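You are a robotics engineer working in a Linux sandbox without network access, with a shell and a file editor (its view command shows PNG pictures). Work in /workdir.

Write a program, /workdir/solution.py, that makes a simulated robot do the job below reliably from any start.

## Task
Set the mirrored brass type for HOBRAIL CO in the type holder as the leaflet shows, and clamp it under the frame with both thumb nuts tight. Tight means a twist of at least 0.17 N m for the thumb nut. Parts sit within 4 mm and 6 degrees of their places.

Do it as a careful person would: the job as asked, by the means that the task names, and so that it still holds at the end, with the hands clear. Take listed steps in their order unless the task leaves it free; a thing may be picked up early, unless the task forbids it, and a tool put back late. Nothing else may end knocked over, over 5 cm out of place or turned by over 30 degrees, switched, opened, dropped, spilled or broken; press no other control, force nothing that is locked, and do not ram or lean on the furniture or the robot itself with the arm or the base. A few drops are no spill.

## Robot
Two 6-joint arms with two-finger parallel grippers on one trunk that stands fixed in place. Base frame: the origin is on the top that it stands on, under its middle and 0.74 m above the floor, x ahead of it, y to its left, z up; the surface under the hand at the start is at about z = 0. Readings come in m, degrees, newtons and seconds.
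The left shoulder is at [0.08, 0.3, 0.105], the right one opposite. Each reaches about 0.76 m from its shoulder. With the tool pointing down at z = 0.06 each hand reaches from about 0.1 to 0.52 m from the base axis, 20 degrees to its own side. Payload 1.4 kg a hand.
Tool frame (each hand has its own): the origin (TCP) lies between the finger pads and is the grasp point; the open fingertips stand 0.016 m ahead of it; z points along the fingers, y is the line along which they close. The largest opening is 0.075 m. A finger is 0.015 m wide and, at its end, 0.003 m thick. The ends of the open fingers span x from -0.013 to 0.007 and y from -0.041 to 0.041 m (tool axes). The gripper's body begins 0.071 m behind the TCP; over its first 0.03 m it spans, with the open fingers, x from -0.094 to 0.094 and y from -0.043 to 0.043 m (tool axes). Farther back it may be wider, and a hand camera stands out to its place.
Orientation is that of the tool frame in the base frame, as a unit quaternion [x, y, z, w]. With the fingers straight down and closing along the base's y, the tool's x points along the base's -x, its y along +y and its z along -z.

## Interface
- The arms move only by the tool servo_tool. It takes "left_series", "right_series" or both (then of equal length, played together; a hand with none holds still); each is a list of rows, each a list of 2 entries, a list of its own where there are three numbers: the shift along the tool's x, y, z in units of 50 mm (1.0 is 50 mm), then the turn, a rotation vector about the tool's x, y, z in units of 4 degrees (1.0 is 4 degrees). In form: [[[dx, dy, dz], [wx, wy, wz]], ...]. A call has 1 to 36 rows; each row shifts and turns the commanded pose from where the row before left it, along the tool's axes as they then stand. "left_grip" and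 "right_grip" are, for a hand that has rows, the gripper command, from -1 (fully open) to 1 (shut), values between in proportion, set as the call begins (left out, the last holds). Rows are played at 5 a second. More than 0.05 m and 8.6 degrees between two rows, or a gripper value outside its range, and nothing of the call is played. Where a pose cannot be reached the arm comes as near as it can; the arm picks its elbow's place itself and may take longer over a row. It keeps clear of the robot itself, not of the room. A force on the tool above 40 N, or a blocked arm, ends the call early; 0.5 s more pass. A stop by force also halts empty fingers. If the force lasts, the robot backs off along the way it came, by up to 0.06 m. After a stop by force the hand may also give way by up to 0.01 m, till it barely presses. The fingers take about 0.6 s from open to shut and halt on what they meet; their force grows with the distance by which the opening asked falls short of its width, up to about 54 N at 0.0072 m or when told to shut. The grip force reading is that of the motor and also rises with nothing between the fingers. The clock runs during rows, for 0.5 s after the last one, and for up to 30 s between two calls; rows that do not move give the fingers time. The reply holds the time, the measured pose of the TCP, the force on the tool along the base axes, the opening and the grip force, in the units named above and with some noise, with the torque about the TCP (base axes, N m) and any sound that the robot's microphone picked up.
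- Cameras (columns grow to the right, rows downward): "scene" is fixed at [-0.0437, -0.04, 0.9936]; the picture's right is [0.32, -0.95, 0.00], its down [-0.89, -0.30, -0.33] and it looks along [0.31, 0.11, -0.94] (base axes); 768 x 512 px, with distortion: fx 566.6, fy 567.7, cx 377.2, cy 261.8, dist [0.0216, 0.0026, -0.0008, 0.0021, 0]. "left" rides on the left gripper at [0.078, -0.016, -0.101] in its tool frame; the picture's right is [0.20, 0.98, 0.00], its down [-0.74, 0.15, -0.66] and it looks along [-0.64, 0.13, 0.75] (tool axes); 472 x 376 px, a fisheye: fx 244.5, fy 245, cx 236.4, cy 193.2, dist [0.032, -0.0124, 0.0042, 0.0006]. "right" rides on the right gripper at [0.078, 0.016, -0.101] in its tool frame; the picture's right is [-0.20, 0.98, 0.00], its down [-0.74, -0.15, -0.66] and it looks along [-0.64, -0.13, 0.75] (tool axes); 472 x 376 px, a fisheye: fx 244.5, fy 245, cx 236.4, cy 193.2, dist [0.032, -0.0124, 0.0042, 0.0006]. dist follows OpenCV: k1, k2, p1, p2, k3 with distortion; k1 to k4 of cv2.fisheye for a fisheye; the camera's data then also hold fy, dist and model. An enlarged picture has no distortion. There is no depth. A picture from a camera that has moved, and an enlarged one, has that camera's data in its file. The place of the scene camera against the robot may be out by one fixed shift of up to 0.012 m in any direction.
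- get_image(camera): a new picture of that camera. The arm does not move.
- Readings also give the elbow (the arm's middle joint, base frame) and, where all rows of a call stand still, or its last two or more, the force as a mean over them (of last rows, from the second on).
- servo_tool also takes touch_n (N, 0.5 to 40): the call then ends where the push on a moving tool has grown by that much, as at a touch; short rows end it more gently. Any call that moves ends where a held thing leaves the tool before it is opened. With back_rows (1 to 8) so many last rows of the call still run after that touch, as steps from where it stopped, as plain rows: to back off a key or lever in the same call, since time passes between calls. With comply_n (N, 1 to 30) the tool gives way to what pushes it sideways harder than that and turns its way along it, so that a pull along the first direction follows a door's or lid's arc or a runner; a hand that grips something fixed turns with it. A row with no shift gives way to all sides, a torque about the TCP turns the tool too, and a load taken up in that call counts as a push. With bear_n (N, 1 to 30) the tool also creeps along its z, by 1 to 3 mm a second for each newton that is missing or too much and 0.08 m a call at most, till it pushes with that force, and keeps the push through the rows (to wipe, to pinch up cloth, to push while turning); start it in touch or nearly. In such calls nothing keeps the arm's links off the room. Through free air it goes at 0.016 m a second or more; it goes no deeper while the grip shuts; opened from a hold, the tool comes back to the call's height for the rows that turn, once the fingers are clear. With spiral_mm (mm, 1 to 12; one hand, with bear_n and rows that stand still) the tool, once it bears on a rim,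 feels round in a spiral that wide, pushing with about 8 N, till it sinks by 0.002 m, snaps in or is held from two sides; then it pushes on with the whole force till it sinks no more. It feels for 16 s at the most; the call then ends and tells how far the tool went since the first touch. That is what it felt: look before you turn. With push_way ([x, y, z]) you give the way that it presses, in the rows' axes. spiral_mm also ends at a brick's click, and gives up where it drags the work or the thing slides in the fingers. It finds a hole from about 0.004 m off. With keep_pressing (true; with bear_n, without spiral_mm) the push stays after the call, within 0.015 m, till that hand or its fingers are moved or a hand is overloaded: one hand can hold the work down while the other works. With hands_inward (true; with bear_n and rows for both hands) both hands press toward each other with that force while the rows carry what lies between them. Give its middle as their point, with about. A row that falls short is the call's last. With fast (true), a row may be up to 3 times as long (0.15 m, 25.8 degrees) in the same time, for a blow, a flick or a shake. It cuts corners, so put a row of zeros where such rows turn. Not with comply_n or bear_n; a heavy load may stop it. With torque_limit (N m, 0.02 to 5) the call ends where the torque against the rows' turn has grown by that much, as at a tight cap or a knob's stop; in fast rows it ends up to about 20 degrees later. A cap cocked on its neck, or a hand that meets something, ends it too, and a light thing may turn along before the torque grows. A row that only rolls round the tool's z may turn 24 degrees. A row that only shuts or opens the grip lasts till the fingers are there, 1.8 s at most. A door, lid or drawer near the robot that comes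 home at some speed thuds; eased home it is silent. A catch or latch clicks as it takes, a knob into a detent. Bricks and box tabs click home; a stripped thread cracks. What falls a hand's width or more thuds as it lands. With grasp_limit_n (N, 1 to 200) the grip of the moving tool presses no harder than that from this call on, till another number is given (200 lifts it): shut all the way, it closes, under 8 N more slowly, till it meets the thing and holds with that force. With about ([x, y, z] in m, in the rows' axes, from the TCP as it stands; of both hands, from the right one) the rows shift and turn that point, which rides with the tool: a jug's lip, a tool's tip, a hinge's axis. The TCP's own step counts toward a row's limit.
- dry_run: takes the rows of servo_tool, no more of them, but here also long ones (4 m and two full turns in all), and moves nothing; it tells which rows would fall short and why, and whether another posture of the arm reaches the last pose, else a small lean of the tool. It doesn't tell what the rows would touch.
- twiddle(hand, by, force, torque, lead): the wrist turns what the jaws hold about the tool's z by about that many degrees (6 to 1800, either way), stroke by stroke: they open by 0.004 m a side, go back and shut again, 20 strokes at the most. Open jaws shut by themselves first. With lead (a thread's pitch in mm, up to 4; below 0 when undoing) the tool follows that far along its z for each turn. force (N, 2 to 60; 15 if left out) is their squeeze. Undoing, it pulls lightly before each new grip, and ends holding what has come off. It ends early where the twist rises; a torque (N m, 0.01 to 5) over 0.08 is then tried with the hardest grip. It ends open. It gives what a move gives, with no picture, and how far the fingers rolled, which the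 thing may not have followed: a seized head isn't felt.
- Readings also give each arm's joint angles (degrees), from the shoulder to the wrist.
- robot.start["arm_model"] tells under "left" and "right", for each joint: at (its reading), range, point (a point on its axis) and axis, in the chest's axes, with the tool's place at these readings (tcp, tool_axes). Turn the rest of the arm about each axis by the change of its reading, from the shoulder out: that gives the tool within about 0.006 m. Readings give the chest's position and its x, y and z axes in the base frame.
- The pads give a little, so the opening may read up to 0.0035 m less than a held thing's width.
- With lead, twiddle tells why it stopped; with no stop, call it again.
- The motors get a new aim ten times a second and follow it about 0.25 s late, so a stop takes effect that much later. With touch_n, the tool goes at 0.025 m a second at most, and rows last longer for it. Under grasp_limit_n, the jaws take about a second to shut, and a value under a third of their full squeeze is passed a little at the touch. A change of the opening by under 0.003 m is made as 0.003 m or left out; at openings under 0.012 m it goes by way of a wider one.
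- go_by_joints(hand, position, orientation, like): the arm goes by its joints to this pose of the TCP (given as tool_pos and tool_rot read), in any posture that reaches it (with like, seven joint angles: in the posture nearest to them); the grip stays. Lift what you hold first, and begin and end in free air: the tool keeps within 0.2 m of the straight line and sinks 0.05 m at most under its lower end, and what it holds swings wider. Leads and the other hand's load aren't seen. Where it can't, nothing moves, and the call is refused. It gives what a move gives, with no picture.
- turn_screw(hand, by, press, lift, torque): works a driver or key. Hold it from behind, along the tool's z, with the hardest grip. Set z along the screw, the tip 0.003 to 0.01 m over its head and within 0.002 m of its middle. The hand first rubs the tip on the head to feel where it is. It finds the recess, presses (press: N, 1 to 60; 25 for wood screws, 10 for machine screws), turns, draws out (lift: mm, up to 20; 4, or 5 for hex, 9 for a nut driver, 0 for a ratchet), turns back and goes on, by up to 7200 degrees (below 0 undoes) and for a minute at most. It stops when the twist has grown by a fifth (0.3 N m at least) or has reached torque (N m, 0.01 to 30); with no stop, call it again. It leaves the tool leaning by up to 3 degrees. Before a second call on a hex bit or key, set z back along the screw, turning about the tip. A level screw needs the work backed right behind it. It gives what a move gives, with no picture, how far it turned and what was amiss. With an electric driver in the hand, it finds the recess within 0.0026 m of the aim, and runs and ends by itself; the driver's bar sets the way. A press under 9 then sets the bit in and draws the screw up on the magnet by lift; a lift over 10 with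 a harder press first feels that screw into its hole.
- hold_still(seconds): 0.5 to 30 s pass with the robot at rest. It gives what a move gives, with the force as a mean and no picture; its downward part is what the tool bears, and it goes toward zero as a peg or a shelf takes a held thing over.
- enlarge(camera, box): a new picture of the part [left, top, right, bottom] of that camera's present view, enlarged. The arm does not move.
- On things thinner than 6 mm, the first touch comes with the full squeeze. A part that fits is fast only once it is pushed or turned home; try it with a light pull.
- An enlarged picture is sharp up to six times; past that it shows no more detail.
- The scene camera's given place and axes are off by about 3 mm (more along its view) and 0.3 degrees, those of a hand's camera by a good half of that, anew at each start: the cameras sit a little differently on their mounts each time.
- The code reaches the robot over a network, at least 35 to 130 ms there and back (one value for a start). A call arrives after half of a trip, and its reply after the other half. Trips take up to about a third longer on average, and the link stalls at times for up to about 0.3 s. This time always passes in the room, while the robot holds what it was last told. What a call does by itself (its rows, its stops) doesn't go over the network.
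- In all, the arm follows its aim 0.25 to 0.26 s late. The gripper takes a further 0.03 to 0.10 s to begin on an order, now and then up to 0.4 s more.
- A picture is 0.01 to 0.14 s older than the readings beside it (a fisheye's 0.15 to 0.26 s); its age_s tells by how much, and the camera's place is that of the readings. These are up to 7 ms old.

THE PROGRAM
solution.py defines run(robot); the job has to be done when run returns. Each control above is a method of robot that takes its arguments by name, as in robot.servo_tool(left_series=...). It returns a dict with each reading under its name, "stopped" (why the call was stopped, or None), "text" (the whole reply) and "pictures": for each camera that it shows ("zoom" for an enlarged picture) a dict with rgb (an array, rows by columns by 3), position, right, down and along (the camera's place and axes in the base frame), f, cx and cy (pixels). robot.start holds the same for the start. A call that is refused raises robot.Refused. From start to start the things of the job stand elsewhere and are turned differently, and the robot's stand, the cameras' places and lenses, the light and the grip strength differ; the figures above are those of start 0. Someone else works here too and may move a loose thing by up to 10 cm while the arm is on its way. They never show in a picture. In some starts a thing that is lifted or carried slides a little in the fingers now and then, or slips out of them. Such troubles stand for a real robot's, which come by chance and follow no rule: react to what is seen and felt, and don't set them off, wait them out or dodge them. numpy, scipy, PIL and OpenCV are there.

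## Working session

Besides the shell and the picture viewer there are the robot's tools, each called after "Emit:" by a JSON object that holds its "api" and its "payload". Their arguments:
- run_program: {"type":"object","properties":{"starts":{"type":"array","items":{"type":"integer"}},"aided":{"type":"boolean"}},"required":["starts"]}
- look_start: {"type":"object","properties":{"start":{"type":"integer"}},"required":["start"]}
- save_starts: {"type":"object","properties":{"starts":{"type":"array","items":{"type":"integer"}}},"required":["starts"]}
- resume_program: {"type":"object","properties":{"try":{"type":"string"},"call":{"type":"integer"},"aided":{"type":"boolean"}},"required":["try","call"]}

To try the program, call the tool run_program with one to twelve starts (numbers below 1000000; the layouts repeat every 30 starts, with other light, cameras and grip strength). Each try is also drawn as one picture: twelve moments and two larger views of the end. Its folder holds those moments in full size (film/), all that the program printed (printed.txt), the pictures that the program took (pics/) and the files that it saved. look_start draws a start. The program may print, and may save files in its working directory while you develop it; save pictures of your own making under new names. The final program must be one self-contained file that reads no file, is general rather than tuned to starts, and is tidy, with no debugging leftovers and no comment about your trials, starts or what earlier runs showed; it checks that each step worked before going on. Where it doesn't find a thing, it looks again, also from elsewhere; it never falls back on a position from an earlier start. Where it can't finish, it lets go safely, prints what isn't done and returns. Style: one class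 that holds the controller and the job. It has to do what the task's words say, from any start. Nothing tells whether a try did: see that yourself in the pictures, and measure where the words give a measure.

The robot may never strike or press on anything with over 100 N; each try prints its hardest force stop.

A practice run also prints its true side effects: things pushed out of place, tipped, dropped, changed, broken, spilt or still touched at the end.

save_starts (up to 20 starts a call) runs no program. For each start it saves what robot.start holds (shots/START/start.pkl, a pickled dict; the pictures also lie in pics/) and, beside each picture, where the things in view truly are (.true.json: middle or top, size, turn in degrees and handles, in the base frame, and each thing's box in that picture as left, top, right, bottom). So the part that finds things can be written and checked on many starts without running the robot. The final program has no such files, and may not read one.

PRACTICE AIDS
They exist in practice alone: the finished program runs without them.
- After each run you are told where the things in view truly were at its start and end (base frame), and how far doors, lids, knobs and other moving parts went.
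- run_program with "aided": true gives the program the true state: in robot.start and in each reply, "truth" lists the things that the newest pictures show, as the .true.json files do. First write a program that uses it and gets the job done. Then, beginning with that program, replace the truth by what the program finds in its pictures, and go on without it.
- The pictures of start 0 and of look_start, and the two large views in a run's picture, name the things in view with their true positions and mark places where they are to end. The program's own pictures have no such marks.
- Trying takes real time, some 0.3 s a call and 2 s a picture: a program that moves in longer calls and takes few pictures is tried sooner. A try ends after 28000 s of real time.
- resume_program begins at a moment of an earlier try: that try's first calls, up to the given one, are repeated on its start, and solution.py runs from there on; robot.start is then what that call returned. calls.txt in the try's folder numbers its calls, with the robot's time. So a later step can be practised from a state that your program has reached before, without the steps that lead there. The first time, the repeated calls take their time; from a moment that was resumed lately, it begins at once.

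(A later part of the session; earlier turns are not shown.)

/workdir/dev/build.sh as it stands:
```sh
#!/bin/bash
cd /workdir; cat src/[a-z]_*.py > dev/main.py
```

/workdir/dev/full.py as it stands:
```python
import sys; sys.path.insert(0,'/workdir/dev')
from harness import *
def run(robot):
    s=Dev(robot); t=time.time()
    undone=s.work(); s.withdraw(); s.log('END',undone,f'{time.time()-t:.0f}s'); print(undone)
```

```bash
cd /workdir && cat src/e_plan.py
```

```text
    # ---- Planning ----

    def efforts(self, hand, targets, openings, obstacles):
        """How awkward each tool pose is among the obstacles; infinite where it can't be taken."""
        slacks = np.minimum(self.solve(hand, targets)[1], self.solve(hand, pose([0, 0, 42]) @ targets)[1] + 3)
        result = np.full(len(targets), np.inf)
        for i in np.flatnonzero(slacks >= 5):
            points = carry(targets[i], hand_points(openings[i]))
            low = points[points[:, 2] < max(60, points[:, 2].min() + 1)]
            ground = low[:, 2] - BOARD_TOP * (self.off_board(low) < 3)
            doubt = 0.05 * np.maximum(0, np.linalg.norm(low - targets[i, :3, 3], axis=1) - 30)
            room = min(clearance(points, self.walls).min() - 5, (np.minimum(clearance(low, obstacles), ground + 1) - doubt).min())
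            if room >= 2:
                lean = np.degrees(np.arccos(min(1, -targets[i, 2, 2])))
                misses = sum(np.linalg.norm(difference(targets[i], miss)) < 14 for miss in self.arms[hand].misses)
                result[i] = (lean / 25) ** 2 + 6 / slacks[i] + 2 / room + misses ** 3
        return result

    @staticmethod
    def eased(part, where, grasp):
        """Where to let go of a part that is to lie at a pose: a hand that would lean far lets it fall the last degrees."""
        tool = where @ grasp
        lean = np.degrees(np.arctan2(tool[2, 0], -tool[2, 2]))
        tilted = nudged(where, np.r_[0, 0, 0, -tool[:3, 1] * np.sign(lean) * np.clip(abs(lean) - 30, 0, 15)])
        before, after = carry(where, part.shape.corners), carry(tilted, part.shape.corners)
        return pose([*(before - after).mean(0)[:2], before[:, 2].min() - after[:, 2].min()]) @ tilted

    def holds(self, part, where, purpose="take"):
        """The effort of each (hand, grasp number) that can take a part at a pose, lay it there or set it in the holder."""
        targets = where @ np.array([grasp.pose for grasp in part.shape.grasps])
        numbers = np.flatnonzero((targets[:, 2, 2] < -0.58) & (abs(targets[:, 2, 1]) < 0.16))
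        grasps = {number: part.shape.grasps[number] for number in numbers if part.shape.grasps[number].final or purpose != "set"}
        if not grasps:
            return {}
        targets = np.array([(self.eased(part, where, grasp.pose) if purpose == "lay" else where) @ grasp.pose
                            for grasp in grasps.values()])
        openings = [grasp.width + 14 for grasp in grasps.values()]
        obstacles = [planes for planes in self.obstacles(part) if purpose != "set" and clearance(where[None, :3, 3], [planes])[0] < 170]
        return {(hand, number): effort for hand in HANDS
                for number, effort in zip(grasps, self.efforts(hand, targets, openings, obstacles)) if effort < np.inf}

    def reaches(self, points):
        """The distances of points from the two arms' bases."""
        return np.array([np.linalg.norm(points[:, :2] - arm.points[0, :2], axis=1) for arm in self.arms.values()])

    def free_spots(self, part, shunned=None):
        """A few clear places on the board, well away from a shunned point: near each arm and between the two."""
        grid = carry(self.board, list(itertools.product(range(-390, 391, 15), range(-100, 136, 15), [0])))
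        room, reach = clearance(grid + [0, 0, 9], self.obstacles(part) + [solid(rest) for rest in self.rests]), self.reaches(grid)
        crowding = 8 * np.maximum(0, 55 - room) + 1e4 * (room < 30)
        if shunned is not None:
            crowding += 1e4 * (np.linalg.norm(grid - shunned, axis=1) < 190)
        spots = []
        for strain in (abs(reach - 270).max(0), abs(reach - 270).max(0), abs(reach[0] - 260), abs(reach[1] - 260)):
            spots.append(grid[np.argmin(strain + crowding)])
            crowding = crowding + 1e4 * (np.linalg.norm(grid - spots[-1], axis=1) < 60)
        return spots

    def plan(self, part, seat):
        """The first move on the easiest way to a seat: its hand, its grasp and where to put the part down, if at all."""
        goals = self.holds(part, self.holder.pose @ seat, "set")
        twins = [part.pose @ pose(turn=[0, 0, yaw]) for yaw in range(0, 360, part.shape.period or 30)]
        starts = [(where, self.holds(part, where)) for where in twins]

        def link(first, second):
            return min(((first[key] + second[key], key) for key in first if key in second), default=(np.inf, None))

        def best_of(stops):
            moves = [(cost + effort, key, where, stop) for stop, efforts, cost in stops for where, here in starts
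                     for effort, key in [link(here, efforts)]]
            return min(moves, key=lambda move: move[0])

        best = best_of([(None, goals, 0)])
        for rests in (part.shape.rests[:1], part.shape.rests) if part.shape.small else ():
            if best[0] < (3.5 if len(rests) == 1 else np.inf):
                break
            stops = [pose(spot, [0, 0, yaw]) @ rest for spot in self.free_spots(part) for rest in rests for yaw in range(0, 360, 30)]
            takes, lays = ([self.holds(part, stop, purpose) for stop in stops] for purpose in ("take", "lay"))
            remaining = dict(goals)
            for _ in range(4):
                costs = [2 + link(efforts, remaining)[0] for efforts in takes]
                for efforts, cost in zip(lays, costs):
                    remaining.update({key: effort + cost for key, effort in efforts.items() if effort + cost < remaining.get(key, np.inf)})
            best = min(best, best_of(list(zip(stops, lays, costs))), key=lambda move: move[0])
        cost, key, where, stop = best
        if cost > 30:
            return None
        part.pose = where
        return Record(hand=key[0], grasp=part.shape.grasps[key[1]], stop=stop)

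    # ---- Picking and carrying ----

    def around(self, hand, part, where, margin):
        """The points that a picture of a part should hold; of a long one, the stretch from the camera to past the fingers."""
        if part.shape.small:
            return carry(where, box_corners(part.shape.corners.min(0) - margin, part.shape.corners.max(0) + margin))
        tool = self.tool(hand)
        eye, tip = carry(tool, [self.arms[hand].mount[:3, 3], TIP])
        ahead = rotation([0, 0, heading(-tool[:3, 0])])
        ends = np.array([eye - ahead[:, 0] * 15, tip + ahead[:, 0] * (margin + 35)])
        ends[:, 2] = where[2, 3] + part.shape.plane
        return np.vstack([ends + ahead[:, 1] * side for side in (-36, 36)])

    def look_at(self, hand, part, place, turn):
        """The pose of a lying part as this hand's camera sees it now; None if it is not where it was."""
        view = self.shoot(hand, self.around(hand, part, part.pose, 20))
        found = view and self.locate(view, part, part.pose, place, turn)
        if not found or found.share < 0.25 or found.strain > 7 or self.judge(found) < (0.56 if part.shape.small else 0.45):
            return None
        if part.askew and (self.settled(part, found.pose) - found.pose)[2, 3] > 9:
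            self.phantoms.append(carry(part.pose, part.shape.corners).mean(0))
            return None
        seen = self.absorb(found)
        part.pose = self.settled(part, seen)
        return seen

    def settled(self, part, seen):
        """The pose in which a part seen so must lie on the floor under it."""
        if part.askew:
            corners = carry(seen, part.shape.corners)
            return pose([0, 0, max(0, min(self.floors(corners.mean(0))) - corners[:, 2].min())]) @ seen
        spins = [pose(turn=[0, 0, yaw]) for yaw in range(0, 360, 360 if part.shape.period else 30)]
        rest = max((rest @ spin for rest in part.shape.rests for spin in spins), key=lambda rest: rest[2, :3] @ seen[2, :3])
        if part.shape.period == 0:
            seen = seen @ pose(turn=[0, 0, (heading(seen[2]) - heading(rest[2])) * (abs(rest[2, 2]) < 0.5)])
        middle = carry(seen, part.shape.corners).mean(0)
        floor = min(self.floors(middle), key=lambda floor: abs(floor + rest[2, 3] - seen[2, 3]))
        flat = pose([0, 0, floor + part.raised], [0, 0, heading((seen @ inverse(rest))[:3, 0])]) @ rest
        flat[:2, 3] += (middle - carry(flat, part.shape.corners).mean(0))[:2]
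        return flat

    def close_on(self, hand, part, grasp):
        """Shuts the fingers round a part, aiming by the hand's camera on the way down; returns the grasp as last seen."""
        self.make_way(hand)
        self.grip(hand, grasp.width + 14)
        self.travel(hand, pose([0, 0, 45]) @ part.pose @ grasp.pose)
        for height, place, turn in ((18, 4, 4), (1, 2, 2)):
            for _ in range(3):
                seen = self.look_at(hand, part, place, turn)
                if seen is None:
                    return None
                target = pose([0, 0, height]) @ seen @ grasp.pose
                if height > 1 or np.linalg.norm(difference(target, self.tool(hand))[:2]) < 2.5:
                    break
                self.move(hand, pose([0, 0, 17]) @ target)
            self.move(hand, target, step=8)
        for attempt in range(5):
            if self.state["stopped"]:
                return None
            seen = self.look_at(hand, part, 2, 2)
            if seen is None or attempt == 4 or (abs(difference(seen @ grasp.pose, self.tool(hand))[:3]) < [1.3, 1.3, 1]).all():
                break
            self.move(hand, seen @ grasp.pose)
        actual = inverse(part.pose if seen is None else seen) @ self.tool(hand)
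        self.grip(hand, 0, grasp_limit_n=30 if part.shape.small else 200)
        self.play(hand, [STILL] * 2)
        return actual

    def pick(self, hand, part, grasp, lift=45):
        """Takes a part and lifts it; tells whether it is held."""
        arm, actual = self.arms[hand], self.close_on(hand, part, grasp)
        if actual is not None and self.opening(hand) < 6:
            self.phantoms.append(carry(part.pose, part.shape.corners).mean(0))
        if actual is None or abs(self.opening(hand) + 0.6 - grasp.width) > 2:
            return False
        arm.load, arm.grasp, part.raised, part.askew = part, self.squared(actual, grasp), 0.0, False
        self.shift(hand, [0, 0, lift], step=10)
        return self.check_load(hand)

    @staticmethod
    def squared(actual, grasp):
        """The grasp once the closing pads have centred the part and turned it flat against them."""
        error = difference(inverse(actual), inverse(grasp.pose))
        return inverse(nudged(inverse(grasp.pose), error * [1, 0, 1, 0, 1, 0]))

    def check_load(self, hand, view=None):
        """Measures how the held part sits in the fingers, in a given picture only if it has slid; tells whether it is there."""
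        arm, tool = self.arms[hand], self.tool(hand)
        part, guess, given = arm.load, tool @ inverse(arm.grasp), view is not None
        if self.opening(hand) < 6:
            return False
        view = view or self.shoot(hand, self.around(hand, part, guess, 12))
        occluders = view.blockers + self.obstacles(part)

        def freedom(slide, tilt):
            return spread_along(tool, [slide, 0.8, slide, 0.5, tilt, 0.5])

        near = self.fit(view, part.shape, guess, freedom(0.6, 1) if given else freedom(1.5, 3), occluders)
        if given and (near is None or near.score > 0.72):
            return True
        starts = [pose([0, 0, -drop]) @ guess for drop in (0, 4, 8, 12)]
        far = self.best_fit(view, part.shape, guess, freedom(4, 8), occluders, starts[:4 if near is None or near.score < 0.8 else 1])
        if far and far.score > max(0.5, near.score + (0.12 if given else 0.02) if near else 0):
            arm.grasp = inverse(far.pose) @ tool
        elif near and near.score > 0.5 and not given:
            arm.grasp = inverse(near.pose) @ tool
        elif not given:
            return False
        return True

    def release(self, hand, width):
        """Opens the fingers a little and lifts them clear."""
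        self.grip(hand, width + 9)
        self.arms[hand].load = None
        self.shift(hand, [0, 0, 40], step=10)

    def put_down(self, hand, where):
        """Sets the held part down at a free place and looks how it then lies."""
        arm = self.arms[hand]
        part, width = arm.load, self.opening(hand)
        self.travel(hand, pose([0, 0, 40]) @ self.eased(part, where, arm.grasp) @ arm.grasp)
        if self.check_load(hand) or self.opening(hand) > 6:
            target = self.eased(part, where, arm.grasp) @ arm.grasp
            self.move(hand, pose([0, 0, 7]) @ target, step=10)
            self.move(hand, pose([0, 0, -3]) @ target, step=3)
        part.pose = self.settled(part, self.tool(hand) @ inverse(arm.grasp))
        self.release(hand, width)
        if part.shape.small:
            self.lose(part)
            self.take_stock(hand, part.trace, 25)
        elif self.look_at(hand, part, 3, 2) is None:
            self.find_long(part)

    def give_up(self, hand, part, shunned=None):
        """Frees the hand of a part, and forgets where the part is unless it is seen put down."""
        arm = self.arms[hand]
        if arm.load is not part or self.opening(hand) < 6:
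            self.lose(part, self.tool(hand)[:3, 3])
            self.release(hand, part.shape.width + 5)
            return
        held = self.tool(hand) @ inverse(arm.grasp)
        ways = [resting(part.shape.corners, turn_of(where)) for where in (self.settled(part, held), held)]
        if part is self.frame:
            places = [self.frame_home @ pose(turn=[0, 0, yaw - heading(held[:3, 0])]) for yaw in (0, 180)]
            part.raised = self.frame_home[2, 3] - BOARD_TOP
        else:
            places = [pose(spot, [0, 0, yaw]) for spot in self.free_spots(part, shunned) for yaw in range(0, 360, 30)]
        stops = [place @ way for way in ways for place in places]
        targets = np.array([self.eased(part, stop, arm.grasp) @ arm.grasp for stop in stops])
        efforts = self.efforts(hand, targets, [round(self.opening(hand)) + 14] * len(stops), self.obstacles(part))
        self.put_down(hand, stops[int(np.argmin(efforts + np.repeat([0, 9], len(places))))])

    # ---- Cramped parts ----

    def rough_grasp(self, part):
        """The easiest hand and grasp that get the fingers round a part, or a bar of the frame, square to its faces or not."""
        bars = [box_corners((-8, side * WINDOW_SIZE[1] / 2, 0), (8, side * FRAME_SIZE[1] / 2, FRAME_SIZE[2])) for side in (-1, 1)]
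        handles, depth = ([part.shape.corners], 9) if part.shape.small else (bars, 13)
        grasps, faults = [], []
        for handle, lean, yaw, roll, short in itertools.product(handles, (0, 14, 26, 35, 43), range(0, 360, 15), range(0, 360, 15), (0, 5)):
            slant = pointing_down([0, 0, 0], heading(part.pose[:3, 0]) + yaw, lean) @ pose(turn=[0, 0, roll])
            if abs(slant[2, 1]) < 0.4 and (lean or not yaw) and (part.shape.small or abs(slant[:3, 1] @ part.pose[:3, 0]) < 0.08):
                corners = carry(part.pose, handle)
                floor, top, width = corners[:, 2].min(), corners[:, 2].max(), round(np.ptp(corners @ slant[:3, 1]))
                drop = abs(slant[2, 1]) * (width / 2 + 10) + abs(slant[2, 0]) * 6
                tip = np.r_[corners.mean(0)[:2] - short * slant[:2, 2], max(floor + 2 + drop, top - depth)]
                if tip[2] < top - 4:
                    grasps.append(Record(pose=inverse(part.pose) @ pose(tip) @ slant @ pose(-TIP), width=width))
                    faults.append(8 * abs(slant[2, 1]) + short / 4 + width / 8)
        targets, openings = part.pose @ np.array([grasp.pose for grasp in grasps]), [grasp.width + 14 for grasp in grasps]
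        costs = np.array([self.efforts(hand, targets, openings, self.obstacles(part)) + faults for hand in HANDS])
        arm, number = np.unravel_index(costs.argmin(), costs.shape)
        return (HANDS[arm], grasps[number]) if costs.min() < 100 else None

    def draw_out(self, part):
        """Takes a part out of a cramped place and sets it down at a free one; tells whether a hand could try."""
        choice = self.rough_grasp(part)
        if choice is None:
            return False
        hand, grasp = choice
        arm = self.arms[hand]
        arm.misses.append(part.pose @ grasp.pose)
        actual = self.close_on(hand, part, grasp)
        if actual is not None and self.opening(hand) > 8:
            arm.load, arm.grasp, part.raised, part.askew = part, actual, 0.0, False
            self.shift(hand, [0, 0, 45], step=10)
        self.give_up(hand, part)
        return True

    def tracks(self, part):
        """Straight ways for a fingertip that pushes a part toward more room, best first."""
        corners, obstacles = carry(part.pose, part.shape.corners), self.obstacles(part) + self.walls
        middle, tracks = np.r_[corners.mean(0)[:2], corners[:, 2].min() + 6], []
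        for bearing, length in itertools.product(range(0, 360, 15), (40, 70, 100)):
            steps = np.r_[-25, np.linspace(0, length, length // 15 + 1), length + 16]
            track = middle + np.outer(steps, rotation([0, 0, bearing])[:, 0])
            edge = self.off_board(track[1:]) * (1 if middle[2] < BOARD_TOP else -1)
            room = np.minimum(clearance(track[1:] + [0, 0, 3], obstacles), edge)
            crowding = max(0, 180 - self.reaches(track[-1:]).min()) + 2 * max(0, 35 - room[-1])
            if room.min() > min(17, room[0] - 1.5):
                tracks.append((crowding + 0.2 * length + 10 * self.random.random(), track[:-1]))
        return [track for _, track in sorted(tracks, key=lambda entry: entry[0])]

    def sweep_for(self, part):
        """A hand and the tool poses through which it can push a part toward more room; None if there are none."""
        slants = np.array([pointing_down([0, 0, 0], yaw, lean) @ pose(turn=[0, 0, roll]) @ pose(-TIP) for lean in (0, 20, 36, 45, 54)
                           for yaw in range(0, 360 if lean else 1, 15) for roll in range(0, 360, 15)])
        for track, hand in itertools.product(self.tracks(part), self.nearer_first(part.pose[:3, 3])):
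            # The tool swings along with the arm, so that it keeps its lean toward the arm's base.
            frames = np.array([pose(point, [0, 0, heading(point - self.arms[hand].points[0])]) for point in track])
            options, costs = slants, np.zeros(len(slants))
            for number, frame in enumerate(frames):
                if len(options):
                    among = self.obstacles(part) if number else self.obstacles()
                    costs = np.maximum(costs, self.efforts(hand, frame @ options, [6] * len(options), among))
                    options, costs = options[costs < 12], costs[costs < 12]
            if len(options):
                return hand, frames @ options[np.argmin(costs)]
        return None

    def rake(self, part):
        """Pushes a part that no grasp can take some way with the fingertips; tells whether a hand could try."""
        sweep = self.sweep_for(part)
        if sweep is None:
            return False
        (hand, way), before = sweep, part.pose
        self.arms[hand].misses.append(way[0])
        self.make_way(hand)
        self.grip(hand, 40)
        self.travel(hand, pose([0, 0, 42]) @ way[0])
        seen = self.look_at(hand, part, 4, 4)
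        way = way if seen is None else pose((seen - before)[:3, 3]) @ way
        self.grip(hand, 6)
        self.move(hand, pose([0, 0, 20]) @ way[0], step=6)
        self.move(hand, *way, step=4)
        self.shift(hand, [0, 0, 42], step=10)
        self.lose(part, carry(way[-1], TIP))
        return True

    def make_room(self, part):
        """Takes the loose parts around a cramped one to free places; tells whether there were any."""
        moved = False
        for other in self.loose():
            if other is not part and other.pose is not None and np.linalg.norm((other.pose - part.pose)[:2, 3]) < 150:
                takes = self.holds(other, other.pose)
                if takes:
                    hand, number = min(takes, key=takes.get)
                    self.pick(hand, other, other.shape.grasps[number])
                    self.give_up(hand, other, part.pose[:3, 3])
                    moved = True
        return moved

    # ---- Fetching ----

    def fetch(self, part, seat):
        """Gets a part into a hand that can take it to its seat, by way of free places if need be; returns that hand."""
        for _ in range(25):
            if part.pose is None and not (self.search(part) if part.shape.small else self.find_long(part)):
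                return None
            move = self.plan(part, seat)
            if move is None:
                if not (self.make_room(part) or self.draw_out(part) or part.shape.small and self.rake(part)):
                    self.lose(part)
                    self.phantoms.append(part.trace)
                continue
            target, askew = part.pose @ move.grasp.pose, part.askew
            if not self.pick(move.hand, part, move.grasp):
                self.arms[move.hand].misses.append(target)
                self.give_up(move.hand, part)
            elif askew and part is self.frame:
                # Only from its rests does the frame come level into the fingers.
                self.give_up(move.hand, part)
            elif move.stop is None:
                return move.hand
            else:
                self.put_down(move.hand, move.stop)
        return None
```

```bash
cd /workdir && cat src/f_job.py src/g_nuts.py
```

```text
    # ---- Working in the holder ----

    def see_holder(self, hand, margin=10, learn=False, bare=False):
        """A fit of the holder, bare or with what is set in it, through this hand's camera; None if it is not where it was."""
        holder = self.holder
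        shape, members = (holder.shape, [holder]) if bare else self.assembly(holder)
        view = self.shoot(hand, self.around(hand, holder, holder.pose, margin))
        if view and self.arms[hand].load is not None and not self.check_load(hand, view):
            return None
        found = view and self.best_fit(view, shape, holder.pose, self.view_spread(view, holder.pose, 1 + learn, 0.3),
                                       view.blockers + self.obstacles(*members), [self.arms[hand].holder_seen])
        if not found or found.score < 0.42 or found.strain > 7:
            return None
        if learn:
            found.pose = self.absorb(found)
            holder.pose = self.levelled(found.pose, BOARD_TOP)
        self.arms[hand].holder_seen = found.pose
        return found

    def approach(self, hand, goal, margin):
        """Carries the held part to a pose in the holder's frame; tells whether the part and the holder then show."""
        arm = self.arms[hand]
        for _ in range(2):
            self.travel(hand, self.holder.pose @ goal @ arm.grasp, 100 if arm.load.shape.small else 115)
            if not self.check_load(hand):
                return False
            if self.see_holder(hand, margin, learn=arm.load.shape.small):
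                return True
            if not self.find_long(self.holder):
                return False
            self.make_way(hand)
        return False

    def held_in(self, hand, frame):
        """The pose of the held part in another pose's frame."""
        return inverse(frame) @ self.tool(hand) @ inverse(self.arms[hand].grasp)

    def align(self, hand, goal, tolerance, tries=5):
        """Brings the held part to a pose in the holder's frame; returns the holder's pose as last seen."""
        for attempt in range(tries):
            found = self.see_holder(hand)
            if not found:
                return None
            if attempt == tries - 1 or (abs(difference(goal, self.held_in(hand, found.pose))) < tolerance).all():
                return found.pose
            self.move(hand, found.pose @ goal @ self.arms[hand].grasp, step=8)

    def lead(self, hand, holder, *goals, **options):
        """Leads the held part through poses in the holder's frame; returns its pose there as then seen."""
        self.move(hand, *[holder @ goal @ self.arms[hand].grasp for goal in goals], step=2.5, **options)
        found = self.see_holder(hand)
        return self.held_in(hand, found.pose) if found else None

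    def line_end(self):
        """Where the set line ends, and where it would end without gaps."""
        done = [block for block in self.blocks if block.seat is not None]
        packed = sum(block.shape.width for block in done) - SLOT_SIZE[0] / 2
        return max(packed, done[-1].seat[0, 3] + done[-1].shape.width / 2) if done else packed, packed

    @staticmethod
    def in_slot(x, y=0.0, z=SLOT_FLOOR, roll=0.0, pitch=0.0):
        """A block's pose in the holder's frame."""
        return pose([x, y, z], rotation([roll, pitch, 0]) @ rotation([0, 0, 180]))

    def tip_in(self, hand, start, entry, side):
        """Tips the held block into the slot, one edge first; returns the holder's pose if the block got in."""
        at, rim, roll, offset, pitch = self.in_slot, HOLDER_SIZE[2], 12 * side, 3 * side, 2 * (entry != start)
        holder = self.align(hand, at(start, offset, 29, roll), [2.5, 1.3, 2, 2, 2, 1])
        if holder is None:
            return None
        low = rim - 1.5
        now = self.lead(hand, holder, at(entry, offset, 28.5, roll, pitch), at(entry, offset, low, roll, pitch))
        while now is not None and now[2, 3] > rim - 0.3 and low > rim - 6:
            low -= 2
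            now = self.lead(hand, holder, at(entry, offset, low, roll, pitch), onward=True)
        across = at(entry, -9 * side, low - 1, roll, pitch)
        now = self.lead(hand, holder, across, across, at(entry, -8 * side, low - 6, roll * 0.8, pitch),
                        at(entry, -3 * side, low - 9, 0, 2), at(entry, 0, low - 12, 0, 2), onward=True)
        if now is not None and now[2, 3] > rim - 4 and abs(now[1, 3]) < 1.5:
            shake = [at(start + x, y, low - 15, 0, 2) for x, y in ((0, 4), (2, 0), (0, -4), (-2, 0), (0, 0))]
            now = self.lead(hand, holder, *shake, onward=True)
        if now is not None and now[2, 3] < rim - 3 and abs(now[1, 3]) < 1.8:
            return holder
        self.move(hand, holder @ at(start, 0, 38) @ self.arms[hand].grasp, step=5, onward=True)
        return None

    def set_block(self, hand, block, attempt):
        """Puts the held block in the slot and slides it against the line."""
        arm, half, at = self.arms[hand], block.shape.width / 2, self.in_slot
        end, packed = self.line_end()
        home, tight = packed + half, SLOT_SIZE[0] / 2 - end - 2 * half < 14
        start = end + half + (5 if tight else 8)

        def ease(side):
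            return min(7, self.solve(hand, self.holder.pose @ at(home, 0, HOLDER_SIZE[2], 12 * side) @ arm.grasp)[1])

        side = max((1, -1) if attempt % 2 else (-1, 1), key=ease)
        if not self.approach(hand, at(start, 3 * side, 60, 12 * side), 60):
            return False
        if not 11 < carry(arm.grasp, TIP)[2] < 21 or arm.grasp[2, 2] > -0.75:
            return False
        self.move(hand, self.holder.pose @ at(start, 3 * side, 44, 12 * side) @ arm.grasp, step=8)
        if self.align(hand, at(start, 3 * side, 43, 12 * side), [2.5, 2.5, 4, 2, 2, 1.5]) is None:
            return False
        holder = self.tip_in(hand, start, home - 5 if tight else start, side)
        if holder is None:
            return False
        height, before = SLOT_FLOOR + 4.5, np.inf
        for push in (8, 12, 16, 20):
            now = self.lead(hand, holder, at(home - push, 0, height, 0, 3), onward=True)
            if now is None or now[0, 3] < home + 1.3 or now[0, 3] > before - 0.5:
                break
            height, before = height + np.clip(SLOT_FLOOR + 4.5 - now[2, 3], -3, 2), now[0, 3]
        now = self.lead(hand, holder, *[at(home - push - 3, 0, SLOT_FLOOR - depth, 0, 3) for depth in (5, 1)], onward=True)
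        if now is None or now[2, 3] > SLOT_FLOOR + 7.5 or abs(now[1, 3]) > 1.8 or now[0, 3] > end + half + 10:
            self.move(hand, holder @ at(start, 0, 45) @ arm.grasp, step=5, onward=True)
            return False
        block.seat = at(end + half)
        self.release(hand, HEAD_DEPTH)
        return True

    def measure_line(self, hand):
        """Measures how the set blocks stand, as far as they show from where the hand is; tells whether the newest does."""
        seen = self.see_holder(hand, 130, learn=True, bare=True) or self.see_holder(hand, 130, learn=True)
        if not seen:
            return False
        line, view = [block for block in self.blocks if block.seat is not None], seen.view
        widths = np.array([block.shape.width + 0.04 for block in line])
        homes = np.cumsum(widths) - widths / 2 + 0.2 - SLOT_SIZE[0] / 2
        slacks, shows = [], False
        for block, home in zip(line, homes):
            slack, occluders = block.seat[0, 3] - home, view.blockers + self.obstacles(*line)
            occluders += [planes for other in line if other is not block for planes in placed(other.shape.solids, seen.pose @ other.seat)]
            guesses = [seen.pose @ self.in_slot(home + offset) for offset in np.arange(0, slack + (14 if block is line[-1] else 3), 3.5)]
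            fits = [self.fit(view, block.shape, guess, spread_along(guess, [2, 0.6, 0.2, 0.2, 0.2, 1.5]), occluders) for guess in guesses]
            found = max((found for found in fits if found and found.share > 0.25), key=self.judge, default=None)
            shows = found is not None and self.judge(found) > 0.55
            if shows:
                where = inverse(seen.pose) @ found.pose
                slack, block.seat = where[0, 3] - home, pose([*where[:2, 3], SLOT_FLOOR], [0, 0, heading(where[:3, 0])])
            slacks.append(slack)
        # No block stands farther from its place than the one after it, and hairline gaps are none.
        gaps = np.diff(np.minimum.accumulate(slacks[::-1])[::-1].clip(0), prepend=0)
        for block, x in zip(line, homes + np.cumsum(gaps * (gaps > 1.3))):
            block.seat[0, 3] = x
        return shows

    def check_line(self, hand, newest):
        """Looks, from elsewhere if need be, whether the newest block stands in the line."""
        self.shift(hand, [0, 0, 40], **{hand + "_grip": -1})
        for _ in range(3):
            if self.measure_line(hand):
                return True
            views = list(self.vantages(hand, self.whereabouts(newest)[:3, 3], (125,), 12))
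            if views:
                self.travel(hand, views[self.random.integers(len(views))], 120)
        self.lose(newest, self.whereabouts(newest)[:3, 3])
        newest.seat = None
        return False

    def set_frame(self, hand):
        """Lowers the held frame over the studs and the type, circling lightly wherever it sits on them."""
        arm, seat = self.arms[hand], HOLDER_SIZE[2]

        def at(z, offset=(0, 0), yaw=0.0):
            return pose([*offset, z], [0, 0, yaw])

        if not self.approach(hand, at(62), 10) or self.align(hand, at(48), [2, 2, 3, 1, 1, 0.6]) is None:
            return False
        for attempt in range(12):
            offset = self.random.normal(0, 0.8, 2) * (attempt > 2)
            holder = self.align(hand, at(40.5, offset), [0.7, 0.6, 1.5, 1, 0.6, 0.25], 6)
            now = holder if holder is None else self.lead(hand, holder, at(31, offset))
            if now is not None and now[2, 3] > STUD_TOP - 2.5:
                circling = [at(31, offset + 5 * np.array([np.cos(angle), np.sin(angle)]), 0.7 * np.sin(2.5 * angle))
                            for angle in np.linspace(0, 4 * np.pi, 17)]
                now = self.lead(hand, holder, *circling, at(31, offset), at(27, offset), onward=True)
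            if now is None:
                return False
            if now[2, 3] < STUD_TOP - 2.5:
                now = self.lead(hand, holder, at(seat - 4, offset), onward=True)
                if now is not None and now[2, 3] < seat + 6.5:
                    self.frame.seat = at(seat)
                    self.release(hand, FRAME_SIZE[1])
                    return True
            self.move(hand, holder @ at(42, offset) @ arm.grasp, step=4, onward=True)
            self.check_load(hand)
        return False

    # ---- The nuts ----

    def swing(self, hand, x):
        """The widest run of falling yaws through which the hand can turn a nut all the way down the stud at x."""
        runs, last = [], None
        for yaw in np.arange(720, 0, -7.5):
            target = self.holder.pose @ pose([x, 0, FRAME_TOP - 4], [0, 0, yaw]) @ self.arms[hand].grasp
            joints = self.solve(hand, target)[0] if self.feasible(hand, target, 40, 8) else None
            if joints is not None:
                if last is None or abs(joints - last).max() > 40:
                    runs.append([])
                runs[-1].append(yaw)
            last = joints
        return max(runs, key=len, default=[])

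    def twist(self, hand, holder, centre, yaws, **options):
        """Turns the hand about a nut's axis from the first yaw through the others; returns how far it got."""
        arm, before = self.arms[hand], self.joints(hand)
        first, *targets = [holder @ pose(centre, [0, 0, yaw]) @ arm.grasp for yaw in yaws]
        arm.aim = self.forward(hand, self.closest(hand, first, 2.5))[0]
        self.move(hand, *targets, onward=True, **options)
        return abs((self.joints(hand) - before) @ self.forward(hand, before)[1][5])

    def start_nut(self, hand, nut, x):
        """Sets the held nut on a stud and gives it a first turn; tells whether it then holds against a light pull."""
        yaws = self.swing(hand, x)
        for attempt in range(5 if len(yaws) > 6 else 0):
            centre = np.r_[self.random.normal([x, 0], 0.8 * (attempt > 1)), STUD_TOP + 4]
            goal = pose(centre, [0, 0, yaws[0]])
            if not self.approach(hand, pose([0, 0, 20]) @ goal, 40):
                return False
            holder = self.align(hand, pose([0, 0, 8]) @ goal, [2, 2, 3, 1, 1, 8])
            holder = holder if holder is None else self.align(hand, goal, [0.7, 0.7, 1.3, 1, 1, 8], 7)
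            if holder is None:
                return False
            self.play(hand, [STILL] * 8, bear_n=3)
            turned = self.twist(hand, holder, centre, yaws, bear_n=3)
            before = self.tool(hand)[2, 3]
            self.shift(hand, [0, 0, 10], step=3)
            if self.tool(hand)[2, 3] - before < 2.5 and self.opening(hand) > 6:
                self.shift(hand, [0, 0, -7], step=3)
                nut.turned = turned
                return True
        return False

    def on_stud(self, hand, nut, x):
        """Looks whether a nut that the fingers have lost is on its stud after all."""
        guess = self.holder.pose @ pose([x, 0, STUD_TOP - 3])
        view = self.shoot(hand, self.around(hand, nut, guess, 20))
        found = view and self.best_fit(view, nut.shape, guess, self.view_spread(view, guess, 2, 1, askew=True), view.blockers)
        return bool(found) and found.share > 0.5 and found.strain < 5 and found.pose[2, 2] > 0.98 and self.judge(found) > 0.7

    def regain(self, hand):
        """Lifts the hand and finds the holder anew."""
        self.shift(hand, [0, 0, 50], step=10)
        if self.look_at(hand, self.holder, 5, 3) is not None:
            self.holder.pose = self.levelled(self.holder.pose, BOARD_TOP)
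            return True
        found = self.find_long(self.holder)
        self.make_way(hand)
        return found

    def tighten(self, hand, nut, x):
        """Runs a started nut down stroke by stroke, then twists it until it has twice withstood the torque."""
        arm, snug, held, torque, faults = self.arms[hand], False, 0, 0.28, 0
        on_nut, arm.load, arm.grasp = arm.load is nut, None, nut.shape.grasps[0].pose
        for _ in range(50):
            nut.seat = pose([x, 0, max(FRAME_TOP, STUD_TOP - 0.5 - nut.turned / 360 * PITCH)])
            centre = nut.seat[:3, 3] + [0, 0, 1]
            self.grip(hand, nut.shape.width + 16)
            yaws = self.swing(hand, x)
            if not yaws or faults > 6:
                return False
            stroke = [self.holder.pose @ pose(centre, [0, 0, yaw]) @ arm.grasp for yaw in yaws]
            here = int(np.argmin(abs(wrapped(np.array(yaws) - heading(self.held_in(hand, self.holder.pose)[:3, 0])))))
            first = min(here, len(yaws) // 3) if snug else 0
            if on_nut:
                # The fingers go back raised, clear of the type beside the nut.
                self.move(hand, *[pose([0, 0, 10]) @ stop for stop in stroke[first:here + 1][::-1]], stroke[first])
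            else:
                first = self.random.integers(len(yaws) // 2 + 1)
                self.travel(hand, pose([0, 0, 25]) @ stroke[first])
                self.align(hand, pose(centre + [0, 0, 20], [0, 0, yaws[first]]), [2, 2, 3, 2, 2, 10])
            goal = pose(centre, [0, 0, yaws[first]])
            holder = self.align(hand, goal, [2, 2, 1.6, 2, 2, 10])
            on_nut = holder is not None and (abs(difference(goal, self.held_in(hand, holder))) < [5, 5, 5, 8, 8, 30]).all()
            if not on_nut:
                faults += 1 if self.regain(hand) else 4
            elif snug:
                reply = self.call("twiddle", hand=hand, by=60, force=60, torque=torque)
                held = held + 1 if "torque" in (reply["stopped"] or "") else 0
                if held == 2:
                    return True
                torque = max(0.21, torque - 0.02 * (held == 0))
            else:
                self.grip(hand, 0, grasp_limit_n=40)
                if abs(self.opening(hand) + 1 - nut.shape.width) < 2.5:
                    manner = {"torque_limit": 0.12} if nut.turned else {"bear_n": 3}
                    nut.turned += self.twist(hand, holder, centre, yaws[first:], **manner)
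                    snug = nut.turned > (1700 if self.state["stopped"] else 2600)
                elif self.opening(hand) < 9:
                    self.grip(hand, nut.shape.width + 16)
                    self.regain(hand)
                    on_nut, faults = False, faults + 1
                    if not self.on_stud(hand, nut, x):
                        self.lose(nut, self.whereabouts(nut)[:3, 3])
                        nut.seat, nut.hand, nut.turned = None, None, 0.0
                        return False
        return False
```

```bash
cd /workdir && cat src/h_run.py; cat dev/issues.sh; cat dev/harness.py | head -120
```

```text
    # ---- The job ----

    def prepare(self):
        """Finds the board, the holder and the frame, calibrates both arms on them and finds the small parts."""
        if not self.find_board():
            return False
        self.walls = self.surroundings()
        if not self.find_long(self.holder) or not self.find_long(self.frame):
            return False
        self.frame_home = self.frame.pose
        self.rests = [carry(self.frame.pose, box_corners((x - 5, -30, -FRAME_REST), (x + 5, 30, 0))) for x in (-82, 82)]
        self.walls += [solid(rest) for rest in self.rests]
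        self.calibrate()
        self.search(*self.loose())
        self.draw_holder()
        return True

    def draw_holder(self):
        """Moves the holder a little way out if it stands too close to an arm's base to work in."""
        holder, obstacles = self.holder, self.obstacles(self.holder) + [solid(rest) for rest in self.rests]
        rim = np.vstack([np.linspace(*edge, 25) for edge in outline(rectangle(*HOLDER_SIZE[:2], 5))])

        def cramp(where):
            return max(0, 165 - self.reaches(carry(where, [[x, 0, 0] for x in np.linspace(-STUD_X, STUD_X, 9)])).min())

        if cramp(holder.pose) < 15:
            return
        steps = [np.array([x, y, 0, 0, 0, yaw]) for x in range(0, 36, 5) for y in range(-30, 31, 10) for yaw in range(-18, 19, 3)]
        steps = [step for step in steps if np.hypot(*step[:2]) <= 35 and clearance(carry(nudged(holder.pose, step), rim), obstacles).min() > 14]
        steps.sort(key=lambda step: cramp(nudged(holder.pose, step)) + 0.1 * np.linalg.norm(step))
        here = self.holds(holder, holder.pose)
        for goal in [nudged(holder.pose, step) for step in steps[:10]]:
            there = self.holds(holder, goal)
            shared = [key for key in here if key in there]
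            if shared and cramp(goal) < cramp(holder.pose) - 10:
                hand, number = min(shared, key=lambda key: here[key] + there[key])
                if self.pick(hand, holder, holder.shape.grasps[number], lift=18):
                    for height in (8, 5, -3):
                        self.move(hand, pose([0, 0, height]) @ goal @ self.arms[hand].grasp, step=4)
                    holder.pose = goal
                self.release(hand, holder.shape.width + 5)
                if self.look_at(hand, holder, 5, 3) is None:
                    self.find_long(holder)
                return

    def choose(self, part, place):
        """Of like loose parts, lets this one be the one that lies nearest to a place."""
        twins = [other for other in self.loose() if other.shape is part.shape]
        ranked = sorted(twins, key=lambda other: np.inf if other.pose is None else np.linalg.norm(other.pose[:3, 3] - place))
        for other, whereabouts in zip(twins, [(other.pose, other.trace, other.askew) for other in ranked]):
            other.pose, other.trace, other.askew = whereabouts

    def add_block(self, block):
        self.choose(block, carry(self.holder.pose, [self.line_end()[0] - 100, 0, 0]))
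        for attempt in range(6):
            hand = self.fetch(block, self.in_slot(self.line_end()[0] + block.shape.width / 2 + 2, 0, SLOT_FLOOR + 4))
            if hand is None:
                return False
            if not (self.set_block(hand, block, attempt) or self.opening(hand) > 6 and self.set_block(hand, block, attempt + 1)):
                self.give_up(hand, block)
            elif self.check_line(hand, block):
                return True
        return False

    def add_frame(self):
        for _ in range(3):
            hand = self.fetch(self.frame, pose([0, 0, HOLDER_SIZE[2] + 4]))
            if hand is None:
                return False
            if self.set_frame(hand):
                return True
            self.give_up(hand, self.frame)
        return False

    def add_nut(self, nut, x):
        for _ in range(3):
            if nut.hand is None:
                self.choose(nut, carry(self.holder.pose, [3 * x, 0, 0]))
                hand = self.fetch(nut, pose([x, 0, STUD_TOP]))
                if hand is None:
                    return False
                if not self.start_nut(hand, nut, x):
                    self.give_up(hand, nut)
                    if nut.pose is not None or not self.on_stud(hand, nut, x):
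                        continue
                nut.hand = hand
            hand = nut.hand
            self.make_way(hand)
            tight = self.tighten(hand, nut, x)
            self.release(hand, nut.shape.width + 6)
            return tight
        return False

    def recover(self):
        """Frees the hands, and looks afresh at all that is not yet set."""
        self.withdraw()
        if self.frame_home is not None:
            for part in (self.holder, self.frame):
                if part.seat is None:
                    self.find_long(part)
            self.calibrate()
            for part in self.loose():
                if part.pose is not None:
                    self.lose(part)

    def persist(self, name, step, *arguments):
        """Does a step, up to three times; tells whether it worked."""
        for again in range(3):
            try:
                if again:
                    self.recover()
                if step(*arguments):
                    return True
            except Exception as error:
                print(f"Trouble with the {name}: {error!r}")
        return False

    def work(self):
        """Does the steps in their order; returns the names of those that are not done."""
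        steps = [("search for the parts", self.prepare)]
        steps += [("spacer" if block.shape.name == "_" else "letter " + block.shape.name, self.add_block, block) for block in self.blocks]
        steps += [("frame", self.add_frame)]
        nuts = [(side + " nut", self.add_nut, nut, x) for side, nut, x in zip(("right", "left"), self.nuts, (-STUD_X, STUD_X))]
        for number, step in enumerate(steps):
            if not self.persist(*step):
                return [name for name, *_ in steps[number:] + nuts]
        return [step[0] for step in nuts if not self.persist(*step)]

    def withdraw(self):
        """Puts down whatever is held and takes both hands clear."""
        for hand, arm in self.arms.items():
            if arm.load is not None:
                self.give_up(hand, arm.load)
        for hand in sorted(HANDS, key=lambda hand: abs(self.tool(hand)[1, 3])):
            self.park(hand)


def run(robot):
    setter = TypeSetter(robot)
    undone = setter.work()
    setter.withdraw()
    print("Not done: " + ", ".join(undone) if undone else "The type is set and clamped.")
#!/bin/bash
# only the unusual events of each run
for d in "$@"; do echo "== $d $(grep -E 'END' $d/dbg.txt | cut -c1-100) $(tail -3 $d/printed.txt | grep -iE 'error|Traceback' )"; grep -E "RECOVER|REGAIN|SLID|LINE False|RAKE|GIVEUP|SET .* False|STOP|REACH|FRAME False|NUT (start )?False|LONG .* False|SEARCHED False|PLAN.* None [0-9]|load False" $d/dbg.txt | grep -vE "STOP twiddle|torque grew|the twist|load False w 0|SET .* False.*XX" | sed -E 's/array\(//g; s/ +/ /g; s/\.([], ])/\1/g' | cut -c1-${W:-130} | head -${N:-14}; done
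import sys,time,pickle,os; sys.path.insert(0,'/workdir/dev')
from main import *
import main
from PIL import Image
np.set_printoptions(precision=2,suppress=True,linewidth=170)
def overlay(s,found,name,rgb=None):
    v=found.view; im=(np.exp(v.image)-25).clip(0,255); im=(255*(im/255)**.7).astype(np.uint8)
    u,ok=s.project(v,carry(found.pose,found.shape.points[found.shown]))
    for x,y in u[ok]: im[int(round(y)),int(round(x))]=(255,0,0); im[int(round(y)),int(round(x))+1]=(255,0,0)
    cv2.putText(im,f'{found.shape.name} {found.score:.2f} sh{found.share:.2f} st{found.strain:.1f}',(4,14),0,.45,(0,255,0),1)
    if name: Image.fromarray(im).save(name+'.jpg',quality=88)
    return im
NAMES={**{c:f'letter {c.lower()} block' for c in 'HOBRAILC'},'_':'spacer block','nut':'thumb nut','holder':'type holder','frame':'clamp frame','board':'type board'}
class Dev(TypeSetter):
    def __init__(s,robot):
        s.truth=s.truth0=robot.start.get('truth'); s.n=0; s.calls=0; s.lf=open('dbg.txt','w'); s.t0=time.time()
        super().__init__(robot)
    def log(s,*a): print(f'[{s.calls} t={s.state["t"]:.0f}]',*a,file=s.lf,flush=True)
    def call(s,name,**k):
        r=super().call(name,**k); s.calls+=1
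        if r.get('stopped'): s.log('STOP',name,r['stopped'][:200])
        if 'out of reach' in r.get('text',''): s.log('REACH',[l for l in r['text'].split('\n') if 'out of reach' in l][0][-110:])
        if r.get('truth'): s.truth=r['truth']
        if name=='twiddle': s.log('NUT twiddle',k['torque'],[l for l in r['text'].split('\n') if 'rolled' in l or 'strokes' in l],tn(s))
        s.last=r
        return r
    def true(s,name,where):
        c=[t for t in s.truth or [] if t['name']==NAMES[name]]
        if not c: return ''
        t=min(c,key=lambda t:np.linalg.norm(np.array(t['centre'][:2])*1000-where[:2,3]))
        return f"err {where[:2,3]-np.array(t['centre'][:2])*1000} yaw {(heading(where[:3,0])-t['yaw']+90)%180-90:.1f} tz {t['centre'][2]} tilt {t.get('tilt')}"
    def show(s,tag,f):
        s.n+=1
        if f is None: s.log(s.n,tag,None); return
        overlay(s,f,f'v{s.n:03d}')
        v=f.view; pickle.dump(dict(png=cv2.imencode('.jpg',(np.exp(v.image)-24.5).clip(0,255).astype(np.uint8),[1,97])[1],view={k:x for k,x in vars(v).items() if k not in('image','device')},fit={k:x for k,x in vars(f).items() if k!='view'},truth=s.truth,tag=tag,state={k:x for k,x in s.state.items() if k not in('truth','text','pictures','arm_model')}),open(f'v{s.n:03d}.pkl','wb'))
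        s.log(s.n,tag,f.view.camera,f.shape.name,f'sc {f.score:.2f} sh {f.share:.2f} st {f.strain:.1f}',difference(f.pose,f.guess).round(1),s.true(f.shape.name,f.pose) if f.shape.name in NAMES else '')
    def locate(s,view,part,*a,**k):
        f=super().locate(view,part,*a,**k); s.show('locate',f); return f
    def check_load(s,hand,view=None):
        keep,g0=s.keep,s.arms[hand].grasp; s.keep=view is None; ok=super().check_load(hand,view); s.keep=keep
        if view is not None:
            if g0 is not s.arms[hand].grasp: s.log('SLID',difference(inverse(s.arms[hand].grasp),inverse(g0)).round(1))
            return ok
        g=inverse(s.arms[hand].grasp); s.log('   load',ok,'w',round(s.opening(hand),1),'F',s.state[hand+'_finger_force'],'in tool',g[:3,3],turn_of(g@inverse(pose(turn=np.round(g[:3,:3])))) if abs(g[2,2])>.9 else '')
        return ok
    keep=False
    def twist(s,*a,**k):
        r=super().twist(*a,**k); s.log('  twist',round(r),k,tn(s)); return r
    def start_nut(s,*a):
        r=super().start_nut(*a); s.log('NUT start',r,tn(s)); return r
    def true_rel(s,name,where):
        H=[t for t in s.truth or [] if 'holder' in t['name']]; c=[t for t in s.truth or [] if t['name']==NAMES[name]]
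        if not H or not c: return ''
        t=min(c,key=lambda t:np.linalg.norm(np.array(t['centre'][:2])*1000-where[:2,3]))
        Hp=pose([*np.array(H[0]['centre'][:2])*1000,12],[0,0,H[0]['yaw']%180]); p=carry(inverse(Hp),np.array(t['centre'])*1000)
        return f"TRUE {p-[0,0,t['size'][2]*0+{'_':11.6,'nut':7.5,'frame':4}.get(name,12.5)]} tilt {t.get('tilt')}"
    def note(s,h,H,tag):
        if H is None: s.log('  ',tag,'no holder'); return
        B=s.held_in(h,H); t=turn_of(B@pose(turn=[0,0,180*(B[0,0]<0)]))
        s.log('  ',tag,'at',B[:3,3].round(1),t.round(1),'F',s.state[h+'_force'],s.true_rel(s.arms[h].load.shape.name,H@B))
    def see_holder(s,h,*a,**k):
        s.keep=True; r=super().see_holder(h,*a,**k); s.keep=False
        if s.arms[h].load is not None: s.note(h,r and r.pose,'')
        return r
    def fit(s,*a,**k):
        f=super().fit(*a,**k); s.nfit=getattr(s,'nfit',0)+1
        if s.keep: s.show('fit',f)
        return f
    def best_fit(s,*a,**k):
        keep,s.keep,s.nfit=s.keep,False,0; f=super().best_fit(*a,**k); s.keep=keep
        if keep: s.show(f'fit x{s.nfit}',f)
        return f
    def plan(s,part,seat):
        t=time.time(); r=super().plan(part,seat)
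        s.log('PLAN',part.shape.name,part.pose[:3,3].round(),r and (r.hand,r.grasp.axis,r.grasp.pose[:3,2].round(2),r.stop if r.stop is None else (r.stop[:3,3].round(),r.stop[2,:3].round(1))),f'{time.time()-t:.1f}s'); return r
    def search(s,*parts):
        t=time.time(); s.log('SEARCH',[p.shape.name for p in parts]); r=super().search(*parts)
        s.log('SEARCHED',r,f'{time.time()-t:.0f}s',[(p.shape.name,None if p.pose is None else (*p.pose[:2,3].round().astype(int).tolist(),round(p.pose[2,2]))) for p in s.loose()]); return r
    def spot(s,view,*a):
        s.nv=getattr(s,'nv',0)+1
        if view is not None and s.nv<400 and view.camera!='scene': s.snapshot(f'spot{s.nv:03d}.pkl',sv=Record(**{**vars(view),'image':view.image.astype(np.float16)}),sa=a)
        r=super().spot(view,*a)
        if r: s.log('  spot',s.nv,view.camera,[(f.shape.name,f.pose[:2,3].round().astype(int).tolist(),round(f.pose[2,2]),round(float(f.rating),2)) for f in r],a[-1])
        return r
    def give_up(s,h,part,*a):
        s.log('GIVEUP',h,part.shape.name,'w',round(s.opening(h),1)); return super().give_up(h,part,*a)
    def draw_out(s,p):
        r=super().draw_out(p); s.log('RAKE drawn out',r); return r
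    def set_block(s,h,b,a):
        r=super().set_block(h,b,a); s.log('SET',b.shape.name,h,r); return r
    def measure_line(s,h):
        ok=super().measure_line(h); r=[b for b in s.blocks if b.seat is not None]; x=-87.2; o=[]
        for b in s.blocks:
            w=b.shape.width
            if any(b is q for q in r):
                t=s.true_rel(b.shape.name,s.holder.pose@b.seat)
                o.append(f'{b.shape.name} {b.seat[0,3]-x-w/2:.1f},{b.seat[1,3]:.1f}'+(f'({float(t[6:].split()[0].rstrip("]"))-x-w/2:.1f})' if t and t[6]!=' ' else f'({float(t[6:].split()[0])-x-w/2:.1f})' if t else ''))
            x+=w
        s.log('LINE',ok,' '.join(o)); return ok
    def calibrate_mount(s,h):
        s.keep=True; r=super().calibrate_mount(h); s.keep=False; s.log('mount',h,r,s.arms[h].mount_error); return r
    def add_block(s,b):
        s.snapshot(f'snap{s.calls}.pkl'); return super().add_block(b)
    def add_frame(s):
        s.snapshot(f'snap{s.calls}.pkl'); r=super().add_frame(); s.log('FRAME',r); return r
    def add_nut(s,*a):
        s.snapshot(f'snap{s.calls}.pkl'); r=super().add_nut(*a); s.log('NUT',r,tn(s)); return r
    def draw_holder(s):
        s.snapshot(f'snap{s.calls}.pkl'); a=s.holder.pose; super().draw_holder(); s.log('DRAW',difference(s.holder.pose,a))
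    def recover(s):
        s.log('RECOVER'); return super().recover()
    def regain(s,h):
        r=super().regain(h); s.log('REGAIN',bool(r)); return r
    def inspect(s,c,a):
        s.log('  inspect',c.round(),a); return super().inspect(c,a)
    def find_long(s,p):
        r=super().find_long(p); s.log('LONG',p.shape.name,r,r and p.pose[:3,3].round()); return r
    def snapshot(s,name,**k):
        d={a:b for a,b in s.__dict__.items() if a not in('robot','lf','last')}; d['state']={a:b for a,b in s.state.items() if a!='pictures'}; d.update(k); pickle.dump(d,open(name,'wb'))
```

```bash
cd /workdir && dev/build.sh && cp dev/full.py solution.py
```

```text
(no output)
```

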